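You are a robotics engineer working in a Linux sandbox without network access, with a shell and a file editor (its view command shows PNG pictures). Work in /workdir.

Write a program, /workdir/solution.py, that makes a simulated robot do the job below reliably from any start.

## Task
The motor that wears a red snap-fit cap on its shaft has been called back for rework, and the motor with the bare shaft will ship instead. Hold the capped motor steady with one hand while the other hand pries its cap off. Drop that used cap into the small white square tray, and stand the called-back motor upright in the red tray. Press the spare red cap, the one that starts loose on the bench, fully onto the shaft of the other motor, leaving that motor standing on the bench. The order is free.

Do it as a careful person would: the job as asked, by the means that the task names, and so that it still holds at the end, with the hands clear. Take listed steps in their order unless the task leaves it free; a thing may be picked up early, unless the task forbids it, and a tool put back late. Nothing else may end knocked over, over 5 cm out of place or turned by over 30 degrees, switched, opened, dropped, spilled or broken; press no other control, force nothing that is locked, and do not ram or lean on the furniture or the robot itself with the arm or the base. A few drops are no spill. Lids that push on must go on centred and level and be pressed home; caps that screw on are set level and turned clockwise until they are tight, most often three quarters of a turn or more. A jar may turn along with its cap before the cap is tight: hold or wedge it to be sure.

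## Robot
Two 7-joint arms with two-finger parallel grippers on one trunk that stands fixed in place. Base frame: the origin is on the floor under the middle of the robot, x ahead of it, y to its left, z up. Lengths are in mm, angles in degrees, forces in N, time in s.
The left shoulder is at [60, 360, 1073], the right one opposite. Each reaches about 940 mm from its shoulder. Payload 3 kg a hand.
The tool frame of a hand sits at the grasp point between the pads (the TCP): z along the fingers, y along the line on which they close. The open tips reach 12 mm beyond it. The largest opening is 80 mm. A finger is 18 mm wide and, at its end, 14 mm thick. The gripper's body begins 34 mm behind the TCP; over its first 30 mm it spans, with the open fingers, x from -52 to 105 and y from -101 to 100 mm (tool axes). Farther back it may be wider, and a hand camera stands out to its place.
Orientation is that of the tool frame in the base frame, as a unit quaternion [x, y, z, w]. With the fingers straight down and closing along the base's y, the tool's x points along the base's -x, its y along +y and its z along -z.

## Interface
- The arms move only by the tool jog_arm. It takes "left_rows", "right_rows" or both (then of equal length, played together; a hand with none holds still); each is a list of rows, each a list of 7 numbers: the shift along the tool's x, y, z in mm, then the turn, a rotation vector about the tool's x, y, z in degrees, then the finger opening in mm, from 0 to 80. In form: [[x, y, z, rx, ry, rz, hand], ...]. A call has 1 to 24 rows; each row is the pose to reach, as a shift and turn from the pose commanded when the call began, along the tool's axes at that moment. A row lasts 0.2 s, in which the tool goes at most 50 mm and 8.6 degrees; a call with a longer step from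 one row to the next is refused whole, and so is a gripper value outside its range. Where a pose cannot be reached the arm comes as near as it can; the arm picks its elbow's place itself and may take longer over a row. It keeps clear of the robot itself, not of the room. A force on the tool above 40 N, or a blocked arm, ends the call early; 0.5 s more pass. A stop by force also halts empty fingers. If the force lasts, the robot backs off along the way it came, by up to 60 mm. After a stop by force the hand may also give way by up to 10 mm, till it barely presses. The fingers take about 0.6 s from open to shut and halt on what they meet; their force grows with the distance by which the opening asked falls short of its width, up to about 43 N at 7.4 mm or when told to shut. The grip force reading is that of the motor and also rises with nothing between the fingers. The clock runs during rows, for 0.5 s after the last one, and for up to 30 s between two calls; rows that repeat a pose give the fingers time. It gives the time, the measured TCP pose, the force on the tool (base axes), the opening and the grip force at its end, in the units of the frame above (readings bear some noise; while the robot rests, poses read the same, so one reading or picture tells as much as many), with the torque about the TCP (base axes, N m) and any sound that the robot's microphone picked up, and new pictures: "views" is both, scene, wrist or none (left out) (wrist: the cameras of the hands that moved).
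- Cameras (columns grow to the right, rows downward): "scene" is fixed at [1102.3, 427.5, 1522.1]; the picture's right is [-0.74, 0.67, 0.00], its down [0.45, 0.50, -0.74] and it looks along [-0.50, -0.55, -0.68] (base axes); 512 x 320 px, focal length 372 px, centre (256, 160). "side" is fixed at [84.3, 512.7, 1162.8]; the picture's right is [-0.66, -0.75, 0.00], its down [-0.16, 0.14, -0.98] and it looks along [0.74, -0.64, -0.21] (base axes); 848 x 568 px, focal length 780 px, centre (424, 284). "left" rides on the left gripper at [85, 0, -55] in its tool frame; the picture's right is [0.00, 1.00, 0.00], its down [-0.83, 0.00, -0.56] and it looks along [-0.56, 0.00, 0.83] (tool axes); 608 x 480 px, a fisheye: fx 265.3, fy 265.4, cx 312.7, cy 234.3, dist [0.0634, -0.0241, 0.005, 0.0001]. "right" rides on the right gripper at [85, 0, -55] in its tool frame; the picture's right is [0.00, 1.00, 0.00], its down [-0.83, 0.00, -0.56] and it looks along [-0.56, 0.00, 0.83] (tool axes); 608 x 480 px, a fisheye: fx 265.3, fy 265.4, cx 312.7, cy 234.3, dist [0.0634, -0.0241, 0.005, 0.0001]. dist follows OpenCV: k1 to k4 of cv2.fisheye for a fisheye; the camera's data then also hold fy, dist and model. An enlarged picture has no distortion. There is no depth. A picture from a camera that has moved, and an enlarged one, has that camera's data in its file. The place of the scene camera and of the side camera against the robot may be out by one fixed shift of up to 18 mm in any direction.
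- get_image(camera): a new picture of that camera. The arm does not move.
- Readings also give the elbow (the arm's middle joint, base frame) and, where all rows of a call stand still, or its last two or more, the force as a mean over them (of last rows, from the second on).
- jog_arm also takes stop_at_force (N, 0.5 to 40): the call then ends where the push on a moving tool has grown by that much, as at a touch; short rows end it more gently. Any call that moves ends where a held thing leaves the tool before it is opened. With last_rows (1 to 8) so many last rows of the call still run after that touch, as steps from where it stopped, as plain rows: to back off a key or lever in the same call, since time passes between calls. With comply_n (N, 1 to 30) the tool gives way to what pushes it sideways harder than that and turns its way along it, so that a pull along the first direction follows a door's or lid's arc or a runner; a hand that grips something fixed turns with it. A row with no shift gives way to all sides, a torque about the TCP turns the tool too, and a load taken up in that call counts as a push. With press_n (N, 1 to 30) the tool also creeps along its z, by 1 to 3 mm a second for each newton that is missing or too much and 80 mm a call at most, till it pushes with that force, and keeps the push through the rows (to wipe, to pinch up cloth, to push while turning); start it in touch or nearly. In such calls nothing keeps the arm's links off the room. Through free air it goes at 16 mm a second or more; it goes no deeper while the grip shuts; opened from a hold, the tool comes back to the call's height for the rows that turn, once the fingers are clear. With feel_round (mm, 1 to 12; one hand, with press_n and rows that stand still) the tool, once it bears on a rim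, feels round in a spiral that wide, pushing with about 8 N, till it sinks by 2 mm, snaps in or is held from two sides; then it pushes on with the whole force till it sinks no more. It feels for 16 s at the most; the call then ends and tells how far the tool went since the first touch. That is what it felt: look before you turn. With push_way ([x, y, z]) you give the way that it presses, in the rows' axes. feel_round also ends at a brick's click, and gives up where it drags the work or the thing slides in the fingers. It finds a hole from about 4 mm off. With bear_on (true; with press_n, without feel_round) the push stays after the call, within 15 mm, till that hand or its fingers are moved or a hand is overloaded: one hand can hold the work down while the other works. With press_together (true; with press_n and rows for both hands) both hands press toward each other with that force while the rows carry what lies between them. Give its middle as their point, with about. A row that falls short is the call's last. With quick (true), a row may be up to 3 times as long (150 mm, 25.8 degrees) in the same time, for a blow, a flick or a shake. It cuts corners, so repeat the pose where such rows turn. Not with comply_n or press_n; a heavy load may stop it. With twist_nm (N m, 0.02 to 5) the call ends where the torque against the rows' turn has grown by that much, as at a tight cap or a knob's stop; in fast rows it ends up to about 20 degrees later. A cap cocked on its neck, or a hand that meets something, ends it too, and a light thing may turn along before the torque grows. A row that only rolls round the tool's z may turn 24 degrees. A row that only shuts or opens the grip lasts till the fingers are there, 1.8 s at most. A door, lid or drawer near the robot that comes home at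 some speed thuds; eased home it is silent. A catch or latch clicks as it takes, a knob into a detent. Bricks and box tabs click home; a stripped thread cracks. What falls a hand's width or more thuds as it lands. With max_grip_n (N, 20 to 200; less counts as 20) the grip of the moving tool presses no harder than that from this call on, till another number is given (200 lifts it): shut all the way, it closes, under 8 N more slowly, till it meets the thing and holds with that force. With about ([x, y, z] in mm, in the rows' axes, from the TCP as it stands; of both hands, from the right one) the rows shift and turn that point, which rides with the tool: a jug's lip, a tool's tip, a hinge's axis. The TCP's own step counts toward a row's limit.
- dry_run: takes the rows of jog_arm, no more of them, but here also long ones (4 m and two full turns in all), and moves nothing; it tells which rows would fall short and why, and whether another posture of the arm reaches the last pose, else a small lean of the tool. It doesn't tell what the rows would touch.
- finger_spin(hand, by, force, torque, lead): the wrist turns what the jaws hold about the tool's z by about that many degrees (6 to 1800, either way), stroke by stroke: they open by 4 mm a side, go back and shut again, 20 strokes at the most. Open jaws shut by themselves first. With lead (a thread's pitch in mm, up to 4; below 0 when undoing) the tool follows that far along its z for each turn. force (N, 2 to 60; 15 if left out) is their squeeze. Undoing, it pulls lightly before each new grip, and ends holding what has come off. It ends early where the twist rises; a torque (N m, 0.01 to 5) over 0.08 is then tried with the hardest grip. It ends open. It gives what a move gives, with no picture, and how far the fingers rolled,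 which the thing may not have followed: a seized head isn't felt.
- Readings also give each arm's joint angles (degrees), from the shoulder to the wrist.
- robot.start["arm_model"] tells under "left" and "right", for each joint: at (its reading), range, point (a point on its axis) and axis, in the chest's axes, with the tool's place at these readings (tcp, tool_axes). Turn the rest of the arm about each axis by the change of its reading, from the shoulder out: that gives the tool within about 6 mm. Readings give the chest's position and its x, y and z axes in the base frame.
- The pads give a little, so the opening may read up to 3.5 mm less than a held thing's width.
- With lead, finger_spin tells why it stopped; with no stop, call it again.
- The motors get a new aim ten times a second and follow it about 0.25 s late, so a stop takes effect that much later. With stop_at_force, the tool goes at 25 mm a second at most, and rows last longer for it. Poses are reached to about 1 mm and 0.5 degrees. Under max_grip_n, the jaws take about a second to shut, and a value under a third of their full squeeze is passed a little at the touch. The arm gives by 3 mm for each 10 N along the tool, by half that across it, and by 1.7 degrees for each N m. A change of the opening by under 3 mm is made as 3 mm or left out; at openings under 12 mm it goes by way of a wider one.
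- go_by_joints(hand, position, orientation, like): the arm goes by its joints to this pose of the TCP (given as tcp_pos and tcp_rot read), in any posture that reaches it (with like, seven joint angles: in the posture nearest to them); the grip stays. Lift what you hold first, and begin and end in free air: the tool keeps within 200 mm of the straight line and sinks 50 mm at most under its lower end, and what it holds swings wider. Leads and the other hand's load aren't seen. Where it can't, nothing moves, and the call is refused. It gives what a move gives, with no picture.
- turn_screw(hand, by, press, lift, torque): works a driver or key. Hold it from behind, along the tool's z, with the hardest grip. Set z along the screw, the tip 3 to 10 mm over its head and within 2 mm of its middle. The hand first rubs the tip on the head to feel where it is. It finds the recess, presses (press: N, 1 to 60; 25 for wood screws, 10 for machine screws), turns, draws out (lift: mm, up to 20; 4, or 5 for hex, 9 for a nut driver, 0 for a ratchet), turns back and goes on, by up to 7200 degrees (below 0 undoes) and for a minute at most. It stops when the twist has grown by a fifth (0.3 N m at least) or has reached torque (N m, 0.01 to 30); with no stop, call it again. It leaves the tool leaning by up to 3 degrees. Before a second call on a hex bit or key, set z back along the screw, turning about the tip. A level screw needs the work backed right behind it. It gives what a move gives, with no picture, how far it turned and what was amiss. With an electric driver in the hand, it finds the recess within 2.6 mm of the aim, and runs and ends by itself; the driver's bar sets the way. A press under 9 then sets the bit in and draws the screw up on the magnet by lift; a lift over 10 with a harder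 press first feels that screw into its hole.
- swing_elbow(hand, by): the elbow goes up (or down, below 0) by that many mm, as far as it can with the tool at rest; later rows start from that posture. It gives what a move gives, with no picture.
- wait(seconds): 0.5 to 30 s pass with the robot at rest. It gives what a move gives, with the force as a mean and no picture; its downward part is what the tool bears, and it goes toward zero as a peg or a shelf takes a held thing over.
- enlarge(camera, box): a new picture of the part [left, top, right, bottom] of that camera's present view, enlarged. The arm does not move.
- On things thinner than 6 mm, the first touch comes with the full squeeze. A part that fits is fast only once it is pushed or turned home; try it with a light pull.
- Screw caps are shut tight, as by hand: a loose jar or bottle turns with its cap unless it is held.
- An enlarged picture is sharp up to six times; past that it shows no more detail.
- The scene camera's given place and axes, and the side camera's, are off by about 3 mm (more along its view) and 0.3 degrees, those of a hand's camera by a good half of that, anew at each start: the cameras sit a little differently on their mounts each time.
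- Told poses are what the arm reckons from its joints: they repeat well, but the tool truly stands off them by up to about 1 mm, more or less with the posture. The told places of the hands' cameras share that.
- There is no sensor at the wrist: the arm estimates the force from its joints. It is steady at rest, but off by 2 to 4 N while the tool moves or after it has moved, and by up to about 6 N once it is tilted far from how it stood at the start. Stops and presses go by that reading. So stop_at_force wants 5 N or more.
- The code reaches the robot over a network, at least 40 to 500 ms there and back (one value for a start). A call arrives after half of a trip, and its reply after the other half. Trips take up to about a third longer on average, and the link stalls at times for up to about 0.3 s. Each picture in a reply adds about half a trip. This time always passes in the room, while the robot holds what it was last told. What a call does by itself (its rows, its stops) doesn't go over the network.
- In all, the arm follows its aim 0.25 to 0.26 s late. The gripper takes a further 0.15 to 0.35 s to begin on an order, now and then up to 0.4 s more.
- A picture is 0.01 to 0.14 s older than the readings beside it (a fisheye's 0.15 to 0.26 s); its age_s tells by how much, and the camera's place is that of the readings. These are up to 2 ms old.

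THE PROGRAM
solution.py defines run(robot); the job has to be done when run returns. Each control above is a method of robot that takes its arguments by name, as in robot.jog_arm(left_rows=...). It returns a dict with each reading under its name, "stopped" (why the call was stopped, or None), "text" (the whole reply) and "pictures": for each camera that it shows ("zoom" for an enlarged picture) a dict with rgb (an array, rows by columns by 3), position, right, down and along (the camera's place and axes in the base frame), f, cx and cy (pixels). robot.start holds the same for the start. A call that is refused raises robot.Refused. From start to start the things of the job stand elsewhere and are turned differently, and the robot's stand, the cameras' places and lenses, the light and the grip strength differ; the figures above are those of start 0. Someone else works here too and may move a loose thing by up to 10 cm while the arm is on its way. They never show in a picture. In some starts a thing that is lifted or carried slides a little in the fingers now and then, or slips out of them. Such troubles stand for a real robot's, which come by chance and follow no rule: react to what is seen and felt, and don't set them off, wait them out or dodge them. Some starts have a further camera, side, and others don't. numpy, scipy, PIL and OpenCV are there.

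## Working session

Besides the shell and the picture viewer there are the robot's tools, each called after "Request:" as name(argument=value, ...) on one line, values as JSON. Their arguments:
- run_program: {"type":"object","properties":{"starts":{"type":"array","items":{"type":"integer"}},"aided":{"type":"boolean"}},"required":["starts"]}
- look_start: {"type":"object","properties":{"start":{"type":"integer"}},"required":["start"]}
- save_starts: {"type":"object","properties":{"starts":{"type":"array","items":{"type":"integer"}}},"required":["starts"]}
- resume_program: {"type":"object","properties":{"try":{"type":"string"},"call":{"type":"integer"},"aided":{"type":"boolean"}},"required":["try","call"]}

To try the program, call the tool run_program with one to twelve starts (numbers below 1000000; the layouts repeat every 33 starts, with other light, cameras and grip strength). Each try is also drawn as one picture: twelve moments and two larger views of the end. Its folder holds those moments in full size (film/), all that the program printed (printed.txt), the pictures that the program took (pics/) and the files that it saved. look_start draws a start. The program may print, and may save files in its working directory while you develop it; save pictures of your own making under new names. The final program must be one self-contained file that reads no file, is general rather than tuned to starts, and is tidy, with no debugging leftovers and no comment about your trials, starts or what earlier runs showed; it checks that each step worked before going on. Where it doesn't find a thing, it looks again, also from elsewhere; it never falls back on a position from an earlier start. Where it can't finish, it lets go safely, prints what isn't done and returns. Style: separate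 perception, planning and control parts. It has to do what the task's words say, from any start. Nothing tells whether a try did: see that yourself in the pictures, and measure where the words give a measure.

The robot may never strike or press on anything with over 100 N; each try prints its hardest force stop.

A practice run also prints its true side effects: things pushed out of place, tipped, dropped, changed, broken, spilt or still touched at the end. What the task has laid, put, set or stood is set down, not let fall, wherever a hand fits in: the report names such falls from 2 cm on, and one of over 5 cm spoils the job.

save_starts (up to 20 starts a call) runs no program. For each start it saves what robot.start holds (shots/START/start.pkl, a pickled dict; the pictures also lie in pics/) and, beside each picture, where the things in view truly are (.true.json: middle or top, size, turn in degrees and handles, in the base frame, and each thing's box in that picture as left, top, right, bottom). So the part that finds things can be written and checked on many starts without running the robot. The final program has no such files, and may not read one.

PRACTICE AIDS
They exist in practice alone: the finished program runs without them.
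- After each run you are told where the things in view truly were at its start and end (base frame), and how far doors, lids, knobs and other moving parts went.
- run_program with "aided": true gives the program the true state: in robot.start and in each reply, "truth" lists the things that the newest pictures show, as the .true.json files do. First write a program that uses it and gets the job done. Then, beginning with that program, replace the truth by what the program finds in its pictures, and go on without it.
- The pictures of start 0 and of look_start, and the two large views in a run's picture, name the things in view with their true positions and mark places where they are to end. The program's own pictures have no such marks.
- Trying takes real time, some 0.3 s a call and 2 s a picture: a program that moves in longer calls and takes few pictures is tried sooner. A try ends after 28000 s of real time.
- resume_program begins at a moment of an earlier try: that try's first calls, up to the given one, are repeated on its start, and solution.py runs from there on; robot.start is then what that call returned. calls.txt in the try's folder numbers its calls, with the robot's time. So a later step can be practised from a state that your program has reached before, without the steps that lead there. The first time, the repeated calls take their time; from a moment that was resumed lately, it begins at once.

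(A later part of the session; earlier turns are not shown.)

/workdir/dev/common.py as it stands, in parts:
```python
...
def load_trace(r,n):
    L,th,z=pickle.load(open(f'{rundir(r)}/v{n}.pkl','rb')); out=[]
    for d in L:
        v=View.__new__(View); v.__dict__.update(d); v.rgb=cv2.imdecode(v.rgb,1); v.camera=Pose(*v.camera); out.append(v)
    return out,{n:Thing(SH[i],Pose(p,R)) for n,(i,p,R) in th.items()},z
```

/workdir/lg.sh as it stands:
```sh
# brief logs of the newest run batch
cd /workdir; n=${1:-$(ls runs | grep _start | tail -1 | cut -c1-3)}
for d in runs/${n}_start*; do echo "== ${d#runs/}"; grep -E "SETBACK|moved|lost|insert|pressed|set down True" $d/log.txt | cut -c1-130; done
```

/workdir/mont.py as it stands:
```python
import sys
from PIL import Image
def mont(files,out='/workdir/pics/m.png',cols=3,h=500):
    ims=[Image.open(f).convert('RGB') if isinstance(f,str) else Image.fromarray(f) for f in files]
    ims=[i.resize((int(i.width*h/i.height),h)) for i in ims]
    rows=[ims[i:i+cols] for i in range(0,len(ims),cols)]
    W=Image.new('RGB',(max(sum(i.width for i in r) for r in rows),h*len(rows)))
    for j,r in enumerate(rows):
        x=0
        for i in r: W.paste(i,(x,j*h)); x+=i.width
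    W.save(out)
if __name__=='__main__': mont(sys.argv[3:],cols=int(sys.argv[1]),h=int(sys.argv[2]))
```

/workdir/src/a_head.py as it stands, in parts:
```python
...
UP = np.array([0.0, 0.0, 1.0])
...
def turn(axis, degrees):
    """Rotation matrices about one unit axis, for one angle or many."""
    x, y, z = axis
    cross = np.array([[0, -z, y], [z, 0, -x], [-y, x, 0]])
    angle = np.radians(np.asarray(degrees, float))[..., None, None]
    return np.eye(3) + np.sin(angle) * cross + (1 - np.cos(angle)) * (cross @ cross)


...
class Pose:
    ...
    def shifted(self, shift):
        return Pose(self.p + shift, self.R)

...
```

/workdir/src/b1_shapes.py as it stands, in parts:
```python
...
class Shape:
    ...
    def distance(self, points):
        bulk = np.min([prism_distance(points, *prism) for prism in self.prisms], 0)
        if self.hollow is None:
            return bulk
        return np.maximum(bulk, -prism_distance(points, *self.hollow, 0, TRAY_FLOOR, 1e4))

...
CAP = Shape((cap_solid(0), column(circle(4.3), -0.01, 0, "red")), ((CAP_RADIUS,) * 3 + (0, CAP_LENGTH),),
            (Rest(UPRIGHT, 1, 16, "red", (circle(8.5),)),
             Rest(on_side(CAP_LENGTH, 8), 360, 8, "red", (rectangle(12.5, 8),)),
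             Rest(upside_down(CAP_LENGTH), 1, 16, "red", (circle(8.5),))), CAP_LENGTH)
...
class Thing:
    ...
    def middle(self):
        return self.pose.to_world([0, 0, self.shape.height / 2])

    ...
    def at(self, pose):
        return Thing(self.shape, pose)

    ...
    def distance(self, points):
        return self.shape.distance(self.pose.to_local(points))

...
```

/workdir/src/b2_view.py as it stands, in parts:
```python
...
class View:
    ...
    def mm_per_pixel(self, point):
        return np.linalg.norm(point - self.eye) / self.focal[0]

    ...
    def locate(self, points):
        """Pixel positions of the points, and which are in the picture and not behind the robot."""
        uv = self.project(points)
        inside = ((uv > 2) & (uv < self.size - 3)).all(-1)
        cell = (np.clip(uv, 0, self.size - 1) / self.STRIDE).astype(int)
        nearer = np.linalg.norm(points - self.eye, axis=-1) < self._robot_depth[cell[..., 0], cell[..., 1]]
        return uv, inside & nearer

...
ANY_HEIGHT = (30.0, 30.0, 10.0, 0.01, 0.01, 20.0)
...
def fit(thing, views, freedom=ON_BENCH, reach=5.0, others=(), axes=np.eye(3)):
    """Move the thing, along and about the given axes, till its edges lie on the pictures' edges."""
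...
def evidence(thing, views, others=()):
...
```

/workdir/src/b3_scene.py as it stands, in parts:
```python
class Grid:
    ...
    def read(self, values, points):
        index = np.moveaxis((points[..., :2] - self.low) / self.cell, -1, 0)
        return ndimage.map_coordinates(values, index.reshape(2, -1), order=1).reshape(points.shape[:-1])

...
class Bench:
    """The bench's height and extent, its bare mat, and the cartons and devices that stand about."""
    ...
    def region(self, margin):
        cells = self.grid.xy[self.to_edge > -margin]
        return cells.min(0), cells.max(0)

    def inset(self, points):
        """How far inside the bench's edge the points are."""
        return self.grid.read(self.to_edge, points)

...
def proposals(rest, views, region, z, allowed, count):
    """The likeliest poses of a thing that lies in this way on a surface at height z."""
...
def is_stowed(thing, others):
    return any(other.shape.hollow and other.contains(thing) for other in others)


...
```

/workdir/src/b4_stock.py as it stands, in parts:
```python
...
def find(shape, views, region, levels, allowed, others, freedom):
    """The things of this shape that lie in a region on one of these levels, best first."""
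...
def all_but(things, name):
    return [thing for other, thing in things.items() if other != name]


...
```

Request:
run_program(starts=[151,152,153,154,155,156])

```text
start 151: the program ran to its end; ended at 288 s after 131 calls; force stops 0; side effects: none; picture: runs/021_start151/film.png
truly, at the start (base frame, mm): finished motor middle [683.0, 210.0, 850.0], turned 60.0 degrees; shaft cap middle [683.0, 210.0, 912.0], turned 60.0 degrees; white counting cup middle [889.0, -264.0, 828.0], turned -147.0 degrees; red rework tray top [871.0, 136.0, 812.0], turned -177.0 degrees; finished motor middle [721.0, -237.0, 850.0], turned 52.0 degrees; motor shaft middle [722.0, -238.0, 908.0], turned to -0.0 degrees (shut 0.0, open 360.0); front carton flap middle [688.0, -533.0, 996.0], turned to 135.3 degrees (shut 0.0, open 150.0); shipping carton middle [770.0, -529.0, 890.0], turned -87.0 degrees; back carton flap middle [849.0, -526.0, 999.0], turned to 129.3 degrees (shut 0.0, open 150.0)
truly, at the end (base frame, mm): finished motor middle [845.0, 135.0, 854.0], turned 18.0 degrees; shaft cap middle [896.0, -266.0, 820.0], turned 51.0 degrees; white counting cup middle [889.0, -264.0, 828.0], turned -147.0 degrees; red rework tray top [871.0, 136.0, 812.0], turned -177.0 degrees; finished motor middle [721.0, -237.0, 850.0], turned 52.0 degrees; front carton flap middle [688.0, -533.0, 996.0], turned to 135.3 degrees (shut 0.0, open 150.0)
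truly, parts that move: motor shaft turns from 0 (shut) to 360 (open) degrees: -0 at the start, -0.2 to -0 on the way, 0 at the end; front carton flap turns from 0 (shut) to 150 (open) degrees: 135.3 at the start, 121.4 to 135.3 on the way, 135.3 at the end; back carton flap turns from 0 (shut) to 150 (open) degrees: 129.3 at the start, 129.3 to 129.3 on the way, 129.3 at the end; packing bench left drawer slides from 0 (shut) to 340 (open) mm: 0 at the start, 0 to 0 on the way, 0 at the end; blow-off box blow button slides from 0 (shut) to 4 (open) mm: -0 at the start, -0 to -0 on the way, -0 at the end; blow-off box power switch turns from 0 (shut) to 90 (open) degrees: 0 at the start, 0 to 0 on the way, 0 at the end; front carton flap turns from 0 (shut) to 150 (open) degrees: 135.3 at the start, 135.3 to 135.3 on the way, 135.3 at the end; front carton flap turns from 0 (shut) to 150 (open) degrees: 121.4 at the start, 121.4 to 121.4 on the way, 121.4 at the end
The job is done.

start 152: the program ran to its end; ended at 483 s after 193 calls; force stops 0; side effects: none; picture: runs/021_start152/film.png
truly, at the start (base frame, mm): finished motor middle [751.0, 237.0, 842.0], turned 63.0 degrees; shaft cap middle [752.0, 237.0, 904.0], turned 63.0 degrees; white counting cup middle [604.0, -406.0, 820.0], turned -101.0 degrees; red rework tray top [890.0, 46.0, 804.0], turned 177.0 degrees; finished motor middle [649.0, -244.0, 842.0], turned -24.0 degrees; motor shaft middle [648.0, -245.0, 900.0], turned to -0.0 degrees (shut 0.0, open 360.0); front carton flap middle [639.0, -600.0, 989.0], turned to 135.3 degrees (shut 0.0, open 150.0)
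truly, at the end (base frame, mm): finished motor middle [890.0, 48.0, 846.0], turned -3.0 degrees; shaft cap middle [607.0, -404.0, 812.0], turned -132.0 degrees; white counting cup middle [604.0, -406.0, 820.0], turned -101.0 degrees; red rework tray top [890.0, 46.0, 804.0], turned 177.0 degrees; finished motor middle [649.0, -244.0, 842.0], turned -24.0 degrees; front carton flap middle [639.0, -600.0, 989.0], turned to 135.3 degrees (shut 0.0, open 150.0); shipping carton middle [721.0, -605.0, 883.0], turned -93.0 degrees
truly, parts that move: motor shaft turns from 0 (shut) to 360 (open) degrees: -0 at the start, -0 to -0 on the way, -0 at the end; front carton flap turns from 0 (shut) to 150 (open) degrees: 135.3 at the start, 135.3 to 135.3 on the way, 135.3 at the end; back carton flap turns from 0 (shut) to 150 (open) degrees: 145.3 at the start, 145.3 to 145.3 on the way, 145.3 at the end; packing bench left drawer slides from 0 (shut) to 340 (open) mm: 0 at the start, 0 to 0 on the way, 0 at the end; blow-off box blow button slides from 0 (shut) to 4 (open) mm: -0 at the start, -0 to -0 on the way, -0 at the end; blow-off box power switch turns from 0 (shut) to 90 (open) degrees: 0 at the start, 0 to 0 on the way, 0 at the end; front carton flap turns from 0 (shut) to 150 (open) degrees: 135.3 at the start, 135.3 to 135.3 on the way, 135.3 at the end; front carton flap turns from 0 (shut) to 150 (open) degrees: 143.4 at the start, 143.4 to 143.4 on the way, 143.4 at the end
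Not done: the used cap is not in the white tray.

start 153: the program ran to its end; ended at 359 s after 144 calls; force stops 0; side effects: none; picture: runs/021_start153/film.png
truly, at the start (base frame, mm): finished motor middle [385.0, 818.0, 840.0], turned 43.0 degrees; shaft cap middle [386.0, 818.0, 902.0], turned 43.0 degrees; white counting cup middle [730.0, 409.0, 818.0], turned -91.0 degrees; red rework tray top [541.0, 796.0, 802.0], turned -130.0 degrees; finished motor middle [337.0, 643.0, 840.0], turned -35.0 degrees; blow-off box blow button middle [129.0, 1020.0, 852.0], slid to -0.0 (shut 0.0, open 4.0); motor shaft middle [337.0, 643.0, 898.0], turned to -0.0 degrees (shut 0.0, open 360.0); blow-off box power switch middle [62.0, 1068.0, 852.0], turned to 0.0 degrees (shut 0.0, open 90.0); front carton flap middle [908.0, 210.0, 989.0], turned to 128.7 degrees (shut 0.0, open 150.0)
truly, at the end (base frame, mm): finished motor middle [541.0, 797.0, 844.0], turned 50.0 degrees; shaft cap middle [726.0, 402.0, 810.0], turned -48.0 degrees; white counting cup middle [730.0, 409.0, 818.0], turned -91.0 degrees; red rework tray top [541.0, 796.0, 802.0], turned -130.0 degrees; finished motor middle [337.0, 644.0, 840.0], turned -35.0 degrees; shaft cap middle [337.0, 643.0, 902.0], turned -156.0 degrees; motor shaft middle [337.0, 643.0, 898.0], turned to -0.0 degrees (shut 0.0, open 360.0); motor shaft middle [541.0, 797.0, 902.0], turned to 0.0 degrees (shut 0.0, open 360.0); red rework tray middle [541.0, 796.0, 821.0], turned -130.0 degrees
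truly, parts that move: blow-off box blow button slides from 0 (shut) to 4 (open) mm: -0 at the start, -0 to -0 on the way, -0 at the end; motor shaft turns from 0 (shut) to 360 (open) degrees: -0 at the start, -0 to -0 on the way, 0 at the end; blow-off box power switch turns from 0 (shut) to 90 (open) degrees: 0 at the start, 0 to 0 on the way, 0 at the end; front carton flap turns from 0 (shut) to 150 (open) degrees: 128.7 at the start, 128.7 to 128.7 on the way, 128.7 at the end; packing bench left drawer slides from 0 (shut) to 340 (open) mm: 66.3 at the start, 66.3 to 66.3 on the way, 66.3 at the end; front carton flap turns from 0 (shut) to 150 (open) degrees: 128.7 at the start, 128.7 to 128.7 on the way, 128.7 at the end; back carton flap turns from 0 (shut) to 150 (open) degrees: 135.3 at the start, 135.3 to 135.3 on the way, 135.3 at the end; front carton flap turns from 0 (shut) to 150 (open) degrees: 125 at the start, 125 to 125 on the way, 125 at the end
The job is done.

start 154: the program ran to its end; ended at 342 s after 165 calls; force stops 0; side effects: none; picture: runs/021_start154/film.png
truly, at the start (base frame, mm): finished motor middle [787.0, 162.0, 851.0], turned -11.0 degrees; shaft cap middle [787.0, 161.0, 913.0], turned -11.0 degrees; white counting cup middle [833.0, -270.0, 829.0], turned 61.0 degrees; red rework tray top [908.0, -11.0, 813.0], turned 73.0 degrees; finished motor middle [647.0, -191.0, 851.0], turned 172.0 degrees; motor shaft middle [647.0, -190.0, 909.0], turned to -0.0 degrees (shut 0.0, open 360.0)
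truly, at the end (base frame, mm): finished motor middle [908.0, -8.0, 855.0], turned -16.0 degrees; shaft cap middle [843.0, -269.0, 821.0], turned 32.0 degrees; white counting cup middle [833.0, -270.0, 829.0], turned 61.0 degrees; red rework tray top [908.0, -11.0, 813.0], turned 73.0 degrees; finished motor middle [647.0, -191.0, 851.0], turned 172.0 degrees; front carton flap middle [659.0, -629.0, 997.0], turned to 138.5 degrees (shut 0.0, open 150.0)
truly, parts that move: motor shaft turns from 0 (shut) to 360 (open) degrees: -0 at the start, -0 to -0 on the way, 0 at the end; front carton flap turns from 0 (shut) to 150 (open) degrees: 138.5 at the start, 138.5 to 138.5 on the way, 138.5 at the end; back carton flap turns from 0 (shut) to 150 (open) degrees: 135.3 at the start, 135.3 to 135.3 on the way, 135.3 at the end; packing bench left drawer slides from 0 (shut) to 340 (open) mm: 0 at the start, 0 to 0 on the way, 0 at the end; blow-off box blow button slides from 0 (shut) to 4 (open) mm: -0 at the start, -0 to -0 on the way, -0 at the end; blow-off box power switch turns from 0 (shut) to 90 (open) degrees: 0 at the start, 0 to 0 on the way, 0 at the end; front carton flap turns from 0 (shut) to 150 (open) degrees: 138.5 at the start, 138.5 to 138.5 on the way, 138.5 at the end; front carton flap turns from 0 (shut) to 150 (open) degrees: 131.4 at the start, 131.4 to 131.4 on the way, 131.4 at the end
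Setback: stopped in row 5 (left hand): the held thing left the tool; the commanded pose is now the measured one
The job is done.

start 155: the program ran to its end; ended at 373 s after 158 calls; force stops 0; side effects: none; picture: runs/021_start155/film.png
truly, at the start (base frame, mm): finished motor middle [838.0, 193.0, 835.0], turned -18.0 degrees; shaft cap middle [838.0, 192.0, 897.0], turned -18.0 degrees; white counting cup middle [826.0, -405.0, 813.0], turned 70.0 degrees; red rework tray top [901.0, 8.0, 797.0], turned 31.0 degrees; finished motor middle [645.0, 51.0, 835.0], turned 63.0 degrees; motor shaft middle [646.0, 51.0, 893.0], turned to -0.0 degrees (shut 0.0, open 360.0); shaft cap middle [852.0, -142.0, 806.0], turned 87.0 degrees; blow-off box blow button middle [833.0, 489.0, 847.0], slid to -0.0 (shut 0.0, open 4.0); desiccant sachet middle [931.0, 194.0, 798.0]; blow-off box power switch middle [831.0, 572.0, 847.0], turned to 0.0 degrees (shut 0.0, open 90.0); red rework tray middle [901.0, 8.0, 816.0], turned 31.0 degrees; front carton flap middle [651.0, -621.0, 982.0], turned to 135.3 degrees (shut 0.0, open 150.0); packing bench left drawer middle [776.0, -27.0, 682.0], slid to 0.0 (shut 0.0, open 340.0)
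truly, at the end (base frame, mm): finished motor middle [878.0, -7.0, 839.0], turned 106.0 degrees; shaft cap middle [822.0, -414.0, 805.0], turned 31.0 degrees; white counting cup middle [826.0, -405.0, 813.0], turned 70.0 degrees; red rework tray top [902.0, 8.0, 797.0], turned 31.0 degrees; finished motor middle [645.0, 51.0, 835.0], turned 63.0 degrees; front carton flap middle [651.0, -621.0, 982.0], turned to 135.3 degrees (shut 0.0, open 150.0)
truly, parts that move: motor shaft turns from 0 (shut) to 360 (open) degrees: -0 at the start, -0.1 to -0 on the way, -0 at the end; blow-off box blow button slides from 0 (shut) to 4 (open) mm: -0 at the start, -0 to -0 on the way, -0 at the end; blow-off box power switch turns from 0 (shut) to 90 (open) degrees: 0 at the start, 0 to 0 on the way, 0 at the end; front carton flap turns from 0 (shut) to 150 (open) degrees: 135.3 at the start, 135.3 to 135.3 on the way, 135.3 at the end; packing bench left drawer slides from 0 (shut) to 340 (open) mm: 0 at the start, 0 to 0 on the way, 0 at the end; back carton flap turns from 0 (shut) to 150 (open) degrees: 143.2 at the start, 143.2 to 143.2 on the way, 143.2 at the end; front carton flap turns from 0 (shut) to 150 (open) degrees: 135.3 at the start, 135.3 to 135.3 on the way, 135.3 at the end; front carton flap turns from 0 (shut) to 150 (open) degrees: 120.5 at the start, 120.5 to 120.5 on the way, 120.5 at the end
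The job is done.

start 156: the program ran to its end; ended at 349 s after 136 calls; force stops 0; side effects: none; picture: runs/021_start156/film.png
truly, at the start (base frame, mm): finished motor middle [713.0, 123.0, 851.0], turned 33.0 degrees; shaft cap middle [713.0, 123.0, 913.0], turned 33.0 degrees; white counting cup middle [698.0, -363.0, 829.0], turned -155.0 degrees; red rework tray top [900.0, 56.0, 813.0], turned -167.0 degrees; finished motor middle [626.0, -167.0, 851.0], turned -117.0 degrees; motor shaft middle [626.0, -167.0, 909.0], turned to 0.0 degrees (shut 0.0, open 360.0); front carton flap middle [669.0, -625.0, 993.0], turned to 145.6 degrees (shut 0.0, open 150.0); back carton flap middle [836.0, -628.0, 998.0], turned to 135.3 degrees (shut 0.0, open 150.0); shipping carton middle [755.0, -626.0, 891.0], turned -91.0 degrees; shaft cap middle [854.0, -138.0, 821.0], turned 89.0 degrees
truly, at the end (base frame, mm): finished motor middle [899.0, 57.0, 855.0], turned 13.0 degrees; shaft cap middle [701.0, -360.0, 821.0], turned 51.0 degrees; white counting cup middle [698.0, -363.0, 829.0], turned -155.0 degrees; red rework tray top [900.0, 56.0, 813.0], turned -167.0 degrees; finished motor middle [627.0, -167.0, 851.0], turned -117.0 degrees; front carton flap middle [669.0, -625.0, 993.0], turned to 145.6 degrees (shut 0.0, open 150.0)
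truly, parts that move: motor shaft turns from 0 (shut) to 360 (open) degrees: 0 at the start, 0 to 0 on the way, 0 at the end; front carton flap turns from 0 (shut) to 150 (open) degrees: 145.6 at the start, 145.6 to 145.6 on the way, 145.6 at the end; back carton flap turns from 0 (shut) to 150 (open) degrees: 135.3 at the start, 135.3 to 135.3 on the way, 135.3 at the end; blow-off box blow button slides from 0 (shut) to 4 (open) mm: -0 at the start, -0 to -0 on the way, -0 at the end; blow-off box power switch turns from 0 (shut) to 90 (open) degrees: 0 at the start, 0 to 0 on the way, 0 at the end; front carton flap turns from 0 (shut) to 150 (open) degrees: 145.6 at the start, 145.6 to 145.6 on the way, 145.6 at the end; front carton flap turns from 0 (shut) to 150 (open) degrees: 120.7 at the start, 120.7 to 120.7 on the way, 120.7 at the end; packing bench left drawer slides from 0 (shut) to 340 (open) mm: 0 at the start, 0 to 0 on the way, 0 at the end
The job is done.
```

```bash
cd /workdir && sh lg.sh 021
```

```text
== 021_start151
12 t98 insert [0. 0.] False [ 0.3 -0.   2.3] [-3.2  0.3  2.8]
13 t105 pressed [-0.1  0.6  0.5] [-1.5  0.7  0.3] snap
33 t238 set down True [-0.6 -0.1  0.2] [ 0.3  1.1 -5. ]
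== 021_start152
12 t104 insert [0. 0.] False [0.3 0.2 2.2] [ 1.8 -0.3  4.1]
13 t111 pressed [-0.2  0.4  1.1] [ 0.6 -1.  -0.6] snap
33 t277 set down True [-0.7  0.3  1.1] [ 2.4 -2.1 -6.9]
== 021_start153
12 t100 insert [0. 0.] True [-0.  -0.3  3. ] [-0.6  0.5  2.8]
13 t105 pressed [-0.5 -0.4  1.6] [-0.7  0.8  4.9] snap
21 t172 set down True [0.3 0.1 1.9] [ 0.4  1.2 -6.3]
41 t315 set down True [-0.2  0.4  2.1] [-1.3  0.7 -6.1]
== 021_start154
12 t96 insert [0. 0.] False [-0.1 -0.2  2.5] [ 0.  -2.   4.7]
13 t102 pressed [-0.  -0.6  1.1] [ 2.4 -0.4  2.2] snap
30 t222 SETBACK stopped in row 5 (left hand): the held thing left the tool; the commanded pose is now the measured one
39 t305 set down True [-0.2  0.1  0.2] [ 1.4 -1.7 -5.2]
== 021_start155
12 t98 insert [0. 0.] True [ 0.2 -0.6 21.7] [-1.8 -0.8 -0.1]
13 t101 insert [0.7 0. ] True [ 0.3  0.4 21.8] [-1.1 -0.5  0.8]
14 t106 insert [0.4 0.6] False [-0.6  0.3  2.4] [-2.  -0.7  4.6]
15 t113 pressed [-1.3 -0.3  1.2] [ 0.7  0.6 -1.1] snap
23 t190 set down True [-0.7  0.3 -0.3] [ 2.  -1.9 -6.4]
43 t325 set down True [-0.1 -0.5  1.5] [-1.9 -0.6 -5.8]
== 021_start156
12 t118 insert [0. 0.] False [-0.  -0.2  1.3] [0.7 0.5 2.6]
13 t126 pressed [-0.2 -0.   0.2] [ 1.2 -0.4  0.3] snap
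27 t251 moved rework [-25. -63.  -2.]
38 t293 set down True [-0.1 -0.3  3.8] [-1.2  2.4 -4.5]
```

```bash
cd /workdir && grep -v glance runs/021_start152/log.txt | cut -c1-200 | tail -12; cat dev/show.py; cat dev/common.py
```

```text
20 t149 grasp rework [-0.   0.9  0.1]
21 t161 pulled 15.4 pop [ 0.8 -1.2 -0.6] [-1.7  3.7  1.6]
24 t200 in hand [-0.4  0.1  1.2] [ 0. -0. -0.] e0.92
25 t225 set down False [-0.3  0.1  0.3] [ 1.9 -1.2 -1.7]
26 t240 step rework->tray l [748. 228. 870.] az63 lean38A h67 c1.0
29 t249 grasp rework [ 0.7 -0.1 -1.5]
32 t272 in hand [-0.1 -0.5  1.2] [0.1 0.5 0.1] e0.96
33 t277 set down True [-0.7  0.3  1.1] [ 2.4 -2.1 -6.9]
34 t282 step
35 t383 survey z799.6 n12 tray[890  46 822] shipping*[ 649 -245  842] rework[891  46 847] cup[ 605 -406  819]
36 t464 survey z799.6 n9 tray[890  46 822] shipping*[ 649 -245  842] rework[891  47 847] cup[ 605 -406  820] used[1003  108  814]
37 t464 step
exec(open('/workdir/dev/common.py').read())
out=[]
for n in sys.argv[2:]:
    V,th,z=load_trace(sys.argv[1],n); out+=[draw(v,th.values()) for v in V]
mont(out,cols=3 if len(out)!=4 else 2,h=440)
import sys,pickle,time,glob,os; sys.path[:0]=['/workdir']
from mont import mont
for _f in sorted(glob.glob('/workdir/src/*.py')): exec(compile(open(_f).read(),_f,'exec'))
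np.set_printoptions(precision=2,suppress=True,linewidth=200)
def draw(view,things,k=1,crop=None):
    im=cv2.resize(view.rgb.astype(np.uint8),None,fx=k,fy=k,interpolation=cv2.INTER_CUBIC)
    for t in things:
        pts,_=t.shape.edge_points(t.pose.to_local(view.eye),5/k*view.mm_per_pixel(t.middle))
        uv,ok=view.locate(t.pose.to_world(pts))
        for u in uv[ok]: cv2.circle(im,tuple(int(x) for x in np.round(((u+.5)*k-.5)*8)),8,(255,255,0),-1,cv2.LINE_AA,3)
    return im
def load_views(path):
    out=[]
    for d in pickle.load(open(path,'rb')):
        v=View.__new__(View); v.__dict__.update(d); v.rgb=v.rgb.astype(np.uint8); v.camera=Pose(*v.camera); out.append(v)
    return out
SH=[BARE_MOTOR,CAPPED_MOTOR,RED_TRAY,WHITE_TRAY,CAP]
def rundir(r): return sorted(glob.glob(f'/workdir/runs/{r}' if '_' in str(r) else f'/workdir/runs/*_start{r}'))[-1]
def load_trace(r,n):
    L,th,z=pickle.load(open(f'{rundir(r)}/v{n}.pkl','rb')); out=[]
    for d in L:
        v=View.__new__(View); v.__dict__.update(d); v.rgb=cv2.imdecode(v.rgb,1); v.camera=Pose(*v.camera); out.append(v)
    return out,{n:Thing(SH[i],Pose(p,R)) for n,(i,p,R) in th.items()},z
```

```bash
cd /workdir && cat > dev/t30.py <<'E'
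exec(open('/workdir/dev/common.py').read())
out=[]
for n in (35,36):
    V,th,z=load_trace(152,n)
    for P in ([607,-404,812],[1003,108,814])[:1 if n==35 else 2]:
      P=np.array(P,float)
      for v in V:
        uv,ok=v.locate(P[None])
        if ok[0]:
            u=uv[0].astype(int); h=int(np.clip(80/v.mm_per_pixel(P),20,90))
            im=v.rgb[max(u[1]-h,0):u[1]+h,max(u[0]-h,0):u[0]+h]
            out.append(cv2.resize(im,(200,200),interpolation=cv2.INTER_CUBIC)); print(n,P,v.eye,v.mm_per_pixel(P))
mont(out,cols=7,h=180)
E
OMP_NUM_THREADS=1 python dev/t30.py
```

```text
35 [ 607. -404.  812.] [ 705.87  111.72 1176.  ] 2.4083639092893696
35 [ 607. -404.  812.] [ 694.12 -804.71 1170.48] 2.053058171092387
35 [ 607. -404.  812.] [ 674.01 -685.98 1170.49] 1.7376220303127818
35 [ 607. -404.  812.] [ 590.57 -425.23 1171.09] 1.3572941905425224
35 [ 607. -404.  812.] [ 673.72 -360.93 1171.29] 1.3869451017071892
35 [ 607. -404.  812.] [ 743.91    2.8  1170.78] 2.1086414544941414
35 [ 607. -404.  812.] [ 780.68   82.33 1175.91] 2.381272687172257
35 [ 607. -404.  812.] [ 575.72 -825.18 1170.59] 2.0883332971516317
35 [ 607. -404.  812.] [ 655.9  -509.4  1171.39] 1.4236822663994657
35 [ 607. -404.  812.] [ 680.42 -918.16 1170.58] 2.378971920252861
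35 [ 607. -404.  812.] [ 708.92 -111.91 1170.49] 1.784828795689676
35 [ 607. -404.  812.] [ 744.43  117.73 1170.89] 2.4424733060748745
36 [ 607. -404.  812.] [ 707.28  111.32 1176.21] 2.408418509105507
36 [ 607. -404.  812.] [ 694.42 -804.42 1171.59] 2.0551662145612304
36 [ 607. -404.  812.] [ 673.82 -686.85 1170.18] 1.7386628107256303
36 [ 607. -404.  812.] [ 590.86 -425.73 1170.49] 1.3550956925023123
36 [ 607. -404.  812.] [ 674.82 -360.63 1170.59] 1.385262265952234
36 [ 607. -404.  812.] [ 708.82 -111.79 1170.99] 1.7864389048863676
36 [ 607. -404.  812.] [ 633.7  -580.89 1170.28] 1.5094648845205483
36 [ 607. -404.  812.] [ 744.02    3.21 1170.48] 2.109140217174361
36 [ 607. -404.  812.] [ 743.72  118.9  1170.39] 2.4444198658570087
36 [1003.  108.  814.] [ 707.28  111.32 1176.21] 1.7625698856810357
36 [1003.  108.  814.] [ 744.02    3.21 1170.48] 1.7071921713396103
36 [1003.  108.  814.] [ 743.72  118.9  1170.39] 1.661732625378985
```

View /workdir/pics/m.png

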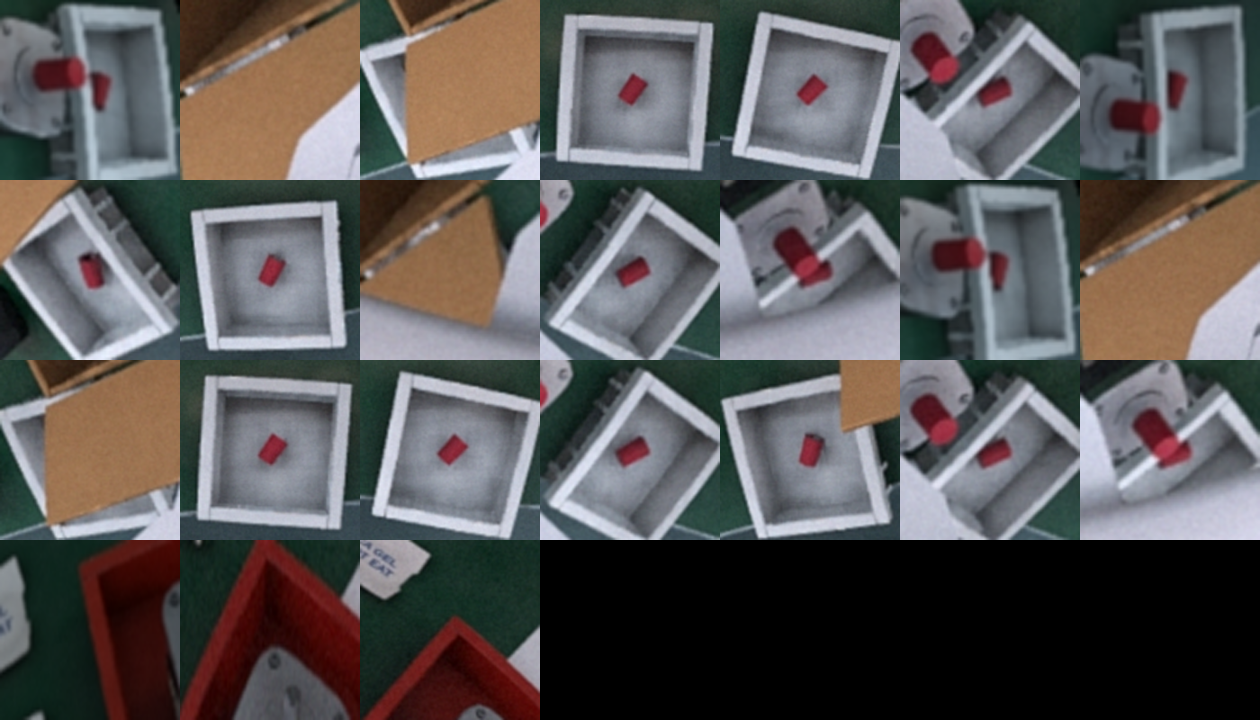

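```bash
cd /workdir && cat > dev/t31.py <<'E'
exec(open('/workdir/dev/common.py').read())
for n in (35,36):
    V,th,z=load_trace(152,n); b=Bench(V,z); others=all_but(th,'used')
    for rest in CAP.rests:
        for pose in proposals(rest,V,b.region(110),z,lambda f:b.inset(f)>-40,10):
            t=Thing(CAP,pose)
            if is_stowed(t,others): t=t.at(t.pose.shifted(4*UP))
            t=fit(t,V,ANY_HEIGHT,others=others); e=evidence(t,V,others)
            print(n,pose.p,t.middle,t.upright,f'{e.edges:.2f} {e.colour:.2f} {e.seen:.2f} {e.score:.2f}',min(o.distance(t.middle) for o in others).round(1))
        print()
E
OMP_NUM_THREADS=1 python dev/t31.py
```

```text
35 [ 606.   -402.    799.59] [ 604.81 -403.17  816.96] True 0.32 0.22 10.67 0.07 13.5
35 [806.   120.   799.59] [808.1  120.18 813.12] True 0.53 0.30 1.19 0.16 -5.7
35 [1008.    108.    799.59] [1010.2   108.3   803.92] True 0.46 0.44 1.13 0.20 16.2
35 [804.   104.   799.59] [802.18 101.3  808.92] True 0.43 0.09 2.66 0.04 -3.0
35 [800.    24.   799.59] [798.94  25.03 808.4 ] True 0.41 0.22 2.75 0.09 -1.6
35 [800.   -10.   799.59] [797.23 -15.1  820.17] True 0.42 0.45 4.46 0.19 -3.5
35 [996.   110.   799.59] [999.55 110.16 810.05] True 0.50 0.40 1.13 0.20 5.4
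35 [802.    78.   799.59] [802.16  80.11 800.22] True 0.45 0.06 3.05 0.02 -0.7
35 [958.   112.   799.59] [960.96 112.79 810.77] True 0.48 0.36 1.25 0.17 -3.8
35 [800.    12.   799.59] [801.33   8.63 813.51] True 0.24 0.41 2.19 0.10 1.7

35 [ 617.13 -411.94  807.59] [ 607.81 -404.59  811.03] False 0.63 0.38 10.82 0.24 7.5
35 [806.61 103.98 807.59] [806.34 114.75 813.35] False 0.59 0.34 1.42 0.20 -0.8
35 [985.9  110.   807.59] [997.83 110.43 799.76] False 0.45 0.40 1.56 0.18 3.7
35 [984.1  112.14 807.59] [972.83 111.98 809.31] False 0.57 0.36 1.33 0.20 -3.9
35 [804.61  77.98 807.59] [804.48  87.24 812.28] False 0.47 0.37 1.75 0.18 0.1
35 [1010.61   89.98  807.59] [1012.79  103.54  808.03] False 0.38 0.31 1.06 0.12 19.0
35 [840.1  120.14 807.59] [820.62 120.98 807.43] False 0.46 0.41 3.27 0.19 -4.1
35 [806.61  91.98 807.59] [806.38 104.43 811.06] False 0.43 0.43 1.63 0.18 1.0
35 [801.25  12.04 807.59] [799.32   6.63 812.32] False 0.44 0.45 2.25 0.20 -0.1
35 [798.61  -4.02 807.59] [799.64   6.1  812.21] False 0.45 0.42 2.35 0.19 0.2

35 [ 606.   -402.    823.79] [ 605.22 -402.65  817.34] False 0.27 0.22 10.74 0.06 13.8
35 [806.   120.   823.79] [807.57 120.   811.9 ] False 0.48 0.28 1.25 0.13 -5.9
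35 [1008.    108.    823.79] [1009.57  108.17  804.99] False 0.50 0.39 1.09 0.19 15.6
35 [804.   104.   823.79] [802.95 101.93 804.21] False 0.35 0.09 2.64 0.03 -2.3
35 [800.    24.   823.79] [799.18  24.16 801.77] False 0.43 0.17 3.07 0.07 -2.2
35 [800.   -10.   823.79] [798.43 -11.97 817.92] False 0.41 0.49 4.43 0.20 -0.2
35 [996.   110.   823.79] [1000.92  109.51  812.1 ] False 0.52 0.42 1.00 0.22 6.8
35 [802.    78.   823.79] [802.65  80.36 801.89] False 0.46 0.09 2.66 0.04 -2.1
35 [958.   112.   823.79] [961.24 112.51 805.91] False 0.47 0.38 1.32 0.18 -4.1
35 [800.    12.   823.79] [800.23   8.06 812.48] False 0.31 0.41 2.19 0.12 0.7

36 [ 610.   -406.    799.59] [ 610.52 -408.03  817.88] True 0.34 0.27 8.37 0.09 14.1
36 [1010.    106.    799.59] [1003.22  108.1   813.51] True 0.53 0.54 0.82 0.28 9.2
36 [808.   120.   799.59] [809.68 119.89 813.67] True 0.58 0.46 0.93 0.27 -6.0
36 [804.   106.   799.59] [805.3  109.37 807.66] True 0.44 0.11 1.67 0.05 -0.4
36 [800.    24.   799.59] [798.36  24.76 807.25] True 0.50 0.22 2.86 0.11 -2.2
36 [798.    -2.   799.59] [797.14  -2.84 811.03] True 0.58 0.35 3.74 0.20 -1.7
36 [804.    82.   799.59] [803.09  80.92 807.41] True 0.43 0.14 2.06 0.06 -0.9
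36 [800.    12.   799.59] [803.75  17.56 813.34] True 0.26 0.41 1.68 0.11 3.6
36 [996.    96.   799.59] [993.1   96.16 812.54] True 0.27 0.30 2.62 0.08 -0.2
36 [800.   -10.   799.59] [798.26  -5.29 812.76] True 0.62 0.46 4.19 0.29 -0.5

36 [ 617.13 -411.94  807.59] [ 607.63 -404.36  811.33] False 0.63 0.42 8.19 0.27 7.6
36 [806.61 103.98 807.59] [806.6  114.86 812.53] False 0.62 0.31 1.08 0.19 -0.8
36 [1014.61   89.98  807.59] [1018.88  102.1   802.46] False 0.45 0.35 0.75 0.15 25.2
36 [807.25 102.04 807.59] [805.3   98.45 812.86] False 0.45 0.39 1.16 0.18 0.2
36 [803.25  10.04 807.59] [801.2   -2.94 807.76] False 0.50 0.57 3.81 0.28 2.3
36 [800.61   3.98 807.59] [799.72   7.01 811.54] False 0.50 0.44 1.96 0.22 0.3
36 [985.9  110.   807.59] [996.67 110.22 801.04] False 0.46 0.39 1.28 0.18 2.5
36 [1015.54   58.    807.59] [1019.07   66.75  808.42] False 0.45 -0.18 1.09 0.00 27.5
36 [1005.25  -11.96  807.59] [1001.88  -25.93  808.93] False 0.32 0.17 1.61 0.05 16.0
36 [840.1  118.14 807.59] [822.59 118.02 811.85] False 0.38 0.40 2.87 0.15 -4.9

36 [ 610.   -406.    823.79] [ 610.56 -408.22  816.12] False 0.29 0.27 8.35 0.08 12.4
36 [1010.    106.    823.79] [1007.32  108.06  808.13] False 0.61 0.48 0.76 0.29 13.3
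36 [808.   120.   823.79] [809.05 118.78 814.75] False 0.42 0.47 0.95 0.20 -4.9
36 [804.   106.   823.79] [805.17 108.3  808.57] False 0.47 0.17 1.59 0.08 -0.5
36 [800.    24.   823.79] [799.12  23.59 805.98] False 0.41 0.25 2.53 0.10 -1.4
36 [798.    -2.   823.79] [797.    -2.72 810.61] False 0.64 0.36 3.64 0.23 -1.9
36 [804.    82.   823.79] [802.68  79.43 809.06] False 0.47 0.17 1.93 0.08 -1.2
36 [800.    12.   823.79] [803.33  17.28 809.91] False 0.32 0.43 1.65 0.14 3.2
36 [996.    96.   823.79] [992.28 100.38 813.2 ] False 0.27 0.30 2.11 0.08 -1.2
36 [800.   -10.   823.79] [798.21  -5.33 812.89] False 0.63 0.49 4.07 0.31 -0.5
```

```bash
cd /workdir && cat dev/sub.py; cp -r src /tmp/src_c2; cat > dev/reg.py <<'E'
# margins of true things and of false caps over stored surveys
exec(open('/workdir/dev/common.py').read())
import re
part,parts=int(sys.argv[1]),int(sys.argv[2])
cases=[]
for d in sorted(glob.glob('/workdir/runs/0[12]*_start*')):
    if int(os.path.basename(d)[:3])<18 or not os.path.exists(d+'/log.txt'): continue
    for line in open(d+'/log.txt'):
        w=line.split()
        if w[2]=='survey': cases.append((os.path.basename(d),int(w[0])))
for r,n in cases[part::parts]:
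    V,th,z=load_trace(r,n); b=Bench(V,z)
    if r.endswith('152') and n>1: th['used']=fit(Thing(CAP,Pose(np.array([607.6,-404.4,803.3]),turn(UP,138))@CAP.rests[1].pose),V,ANY_HEIGHT)
    s={k:evidence(t,V,all_but(th,k)).score for k,t in th.items()}
    GOOD_MATCH=0.0
    f=find(CAP,V,b.region(110),[z],lambda f:b.inset(f)>-40,list(th.values()),ANY_HEIGHT)
    print(r,n,' '.join(f'{k[:3]} {v:.2f}' for k,v in s.items()),'| false',*( (f'{evidence(f[0],V,list(th.values())).score:.2f}',f[0].middle.round()) if f else ()),flush=True)
E
(OMP_NUM_THREADS=1 timeout 550 python dev/reg.py 0 2 > /tmp/r0.txt 2>&1 &  OMP_NUM_THREADS=1 timeout 550 python dev/reg.py 1 2 > /tmp/r1.txt 2>&1; wait); sort /tmp/r0.txt /tmp/r1.txt > /tmp/reg_old.txt; cat /tmp/reg_old.txt
```

```text
def sub(p,*pairs):
    p='/workdir/'+p; s=open(p).read()
    for a,b in pairs:
        assert a in s,a
        s=s.replace(a,b)
    open(p,'w').write(s)
import glob
def S(*pairs):
    T={p:open(p).read() for p in sorted(glob.glob('/workdir/src/*.py'))}
    for a,b in pairs:
        assert any(a in s for s in T.values()),a
        T={p:s.replace(a,b) for p,s in T.items()}
    for p,s in T.items(): open(p,'w').write(s)
018_start132 1 tra 0.90 shi 0.67 rew 0.51 cup 0.83 spa 0.79 | false
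018_start132 43 tra 0.88 shi 0.71 cup 0.81 rew 0.42 use 0.65 | false
018_start133 1 tra 0.89 shi 0.73 rew 0.52 cup 0.80 spa 0.70 | false 0.39 [803. -47. 817.]
018_start133 43 tra 0.81 shi 0.71 rew 0.52 cup 0.76 use 0.57 | false
018_start134 1 tra 0.76 shi 0.62 rew 0.53 cup 0.75 spa 0.58 | false 0.07 [970. 114. 811.]
018_start134 35 tra 0.71 shi 0.60 cup 0.79 rew 0.42 use 0.50 | false 0.24 [967. 235. 810.]
018_start135 1 tra 0.81 rew 0.65 shi 0.58 cup 0.80 spa 0.75 | false 0.11 [983. -46. 804.]
018_start135 38 tra 0.77 shi 0.59 cup 0.78 rew 0.41 use 0.57 | false 0.17 [998.  77. 803.]
018_start136 1 tra 0.88 shi 0.73 rew 0.73 cup 0.84 spa 0.75 | false 0.11 [683. 820. 794.]
018_start136 42 tra 0.90 shi 0.74 rew 0.56 cup 0.80 use 0.60 | false
018_start137 1 tra 0.82 rew 0.61 shi 0.54 cup 0.80 spa 0.75 | false
018_start137 34 tra 0.76 rew 0.48 shi 0.53 cup 0.80 use 0.52 | false 0.19 [ 870. -834.  803.]
019_start138 1 tra 0.84 shi 0.65 rew 0.59 cup 0.83 spa 0.70 | false
019_start138 35 tra 0.76 shi 0.63 rew 0.57 cup 0.79 use 0.48 | false
019_start139 1 tra 0.85 shi 0.71 rew 0.70 cup 0.74 spa 0.74 | false 0.16 [993. 242. 818.]
019_start139 46 tra 0.85 shi 0.74 rew 0.49 cup 0.81 use 0.51 | false 0.21 [991. 245. 820.]
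019_start140 1 tra 0.89 shi 0.63 rew 0.53 cup 0.72 spa 0.76 | false 0.21 [970. 126. 822.]
019_start140 38 tra 0.85 shi 0.64 rew 0.47 cup 0.68 use 0.56 | false 0.20 [974. 128. 816.]
019_start141 1 tra 0.87 shi 0.68 rew 0.54 cup 0.79 spa 0.75 | false 0.26 [  937. -1298.   804.]
019_start141 45 tra 0.83 shi 0.73 rew 0.62 cup 0.71 use 0.64 | false
019_start142 1 tra 0.88 shi 0.66 rew 0.64 cup 0.78 spa 0.78 | false
019_start142 35 tra 0.83 shi 0.64 cup 0.78 rew 0.42 use 0.49 | false 0.07 [ 673. -993.  805.]
019_start143 1 tra 0.87 rew 0.61 shi 0.53 cup 0.78 spa 0.74 | false
019_start143 35 tra 0.81 rew 0.50 shi 0.48 cup 0.79 use 0.55 | false
020_start144 1 tra 0.88 shi 0.63 rew 0.60 cup 0.81 spa 0.76 | false
020_start144 39 tra 0.90 shi 0.61 cup 0.79 rew 0.70 use 0.54 | false
020_start144 49 tra 0.84 shi 0.64 rew 0.45 cup 0.79 use 0.56 | false 0.20 [940. 222. 800.]
020_start145 1 tra 0.83 shi 0.67 rew 0.62 cup 0.80 spa 0.63 | false 0.04 [ 1065. -1202.   806.]
020_start145 35 tra 0.77 shi 0.62 rew 0.45 cup 0.76 use 0.51 | false 0.04 [ 825. -757.  812.]
020_start146 1 tra 0.81 shi 0.69 rew 0.55 cup 0.74 spa 0.65 | false
020_start146 19 tra 0.81 shi 0.67 cup 0.72 rew 0.67 | false 0.21 [946. 275. 823.]
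020_start146 41 tra 0.81 shi 0.62 cup 0.67 rew 0.66 use 0.48 | false 0.18 [945. 282. 821.]
020_start146 51 tra 0.74 shi 0.61 rew 0.53 cup 0.68 use 0.50 | false 0.23 [944. 282. 824.]
020_start147 1 tra 0.88 shi 0.65 rew 0.65 cup 0.80 spa 0.77 | false 0.03 [ 819. -791.  822.]
020_start147 43 tra 0.86 shi 0.67 rew 0.45 cup 0.75 use 0.57 | false 0.15 [946.  71. 820.]
020_start148 1 tra 0.87 shi 0.63 rew 0.59 cup 0.65 spa 0.65 | false 0.17 [946. 478. 817.]
020_start148 35 tra 0.85 shi 0.61 rew 0.52 cup 0.52 use 0.30 | false 0.08 [ 814. -869.  821.]
020_start150 1 tra 0.89 rew 0.72 shi 0.71 cup 0.79 spa 0.70 | false 0.10 [ 829. -544.  821.]
020_start150 43 tra 0.85 rew 0.51 shi 0.69 cup 0.78 use 0.42 | false 0.12 [ 804. -519.  820.]
021_start151 1 tra 0.82 rew 0.65 shi 0.64 cup 0.70 spa 0.59 | false 0.14 [786. 210. 812.]
021_start151 35 tra 0.78 shi 0.65 cup 0.65 rew 0.36 use 0.51 | false
021_start152 1 tra 0.86 shi 0.68 rew 0.61 cup 0.69 spa 0.67 | false 0.07 [ 719. -890.  811.]
021_start152 35 tra 0.83 shi 0.65 rew 0.53 cup 0.57 use 0.24 | false 0.20 [1010.  108.  804.]
021_start152 36 tra 0.84 shi 0.66 rew 0.52 cup 0.55 use 0.27 | false 0.28 [1003.  108.  814.]
021_start153 1 tra 0.92 rew 0.70 shi 0.62 cup 0.78 spa 0.67 | false
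021_start153 43 tra 0.86 rew 0.57 shi 0.64 cup 0.77 use 0.61 | false
021_start154 1 tra 0.77 rew 0.59 shi 0.59 cup 0.69 spa 0.48 | false 0.19 [825. -74. 817.]
021_start154 31 tra 0.79 shi 0.62 cup 0.63 rew 0.58 use 0.38 | false 0.17 [1007.   48.  817.]
021_start154 41 tra 0.78 rew 0.46 shi 0.58 cup 0.74 use 0.54 | false
021_start155 1 tra 0.85 rew 0.61 shi 0.59 cup 0.83 spa 0.79 | false 0.25 [1023.   26.  806.]
021_start155 45 tra 0.78 rew 0.51 shi 0.60 cup 0.80 use 0.50 | false 0.16 [962. 115. 800.]
021_start156 1 tra 0.86 rew 0.69 shi 0.62 cup 0.79 spa 0.68 | false 0.13 [995. 144. 816.]
021_start156 40 tra 0.80 rew 0.49 shi 0.60 cup 0.78 use 0.46 | false 0.15 [1019.   38.  821.]
```

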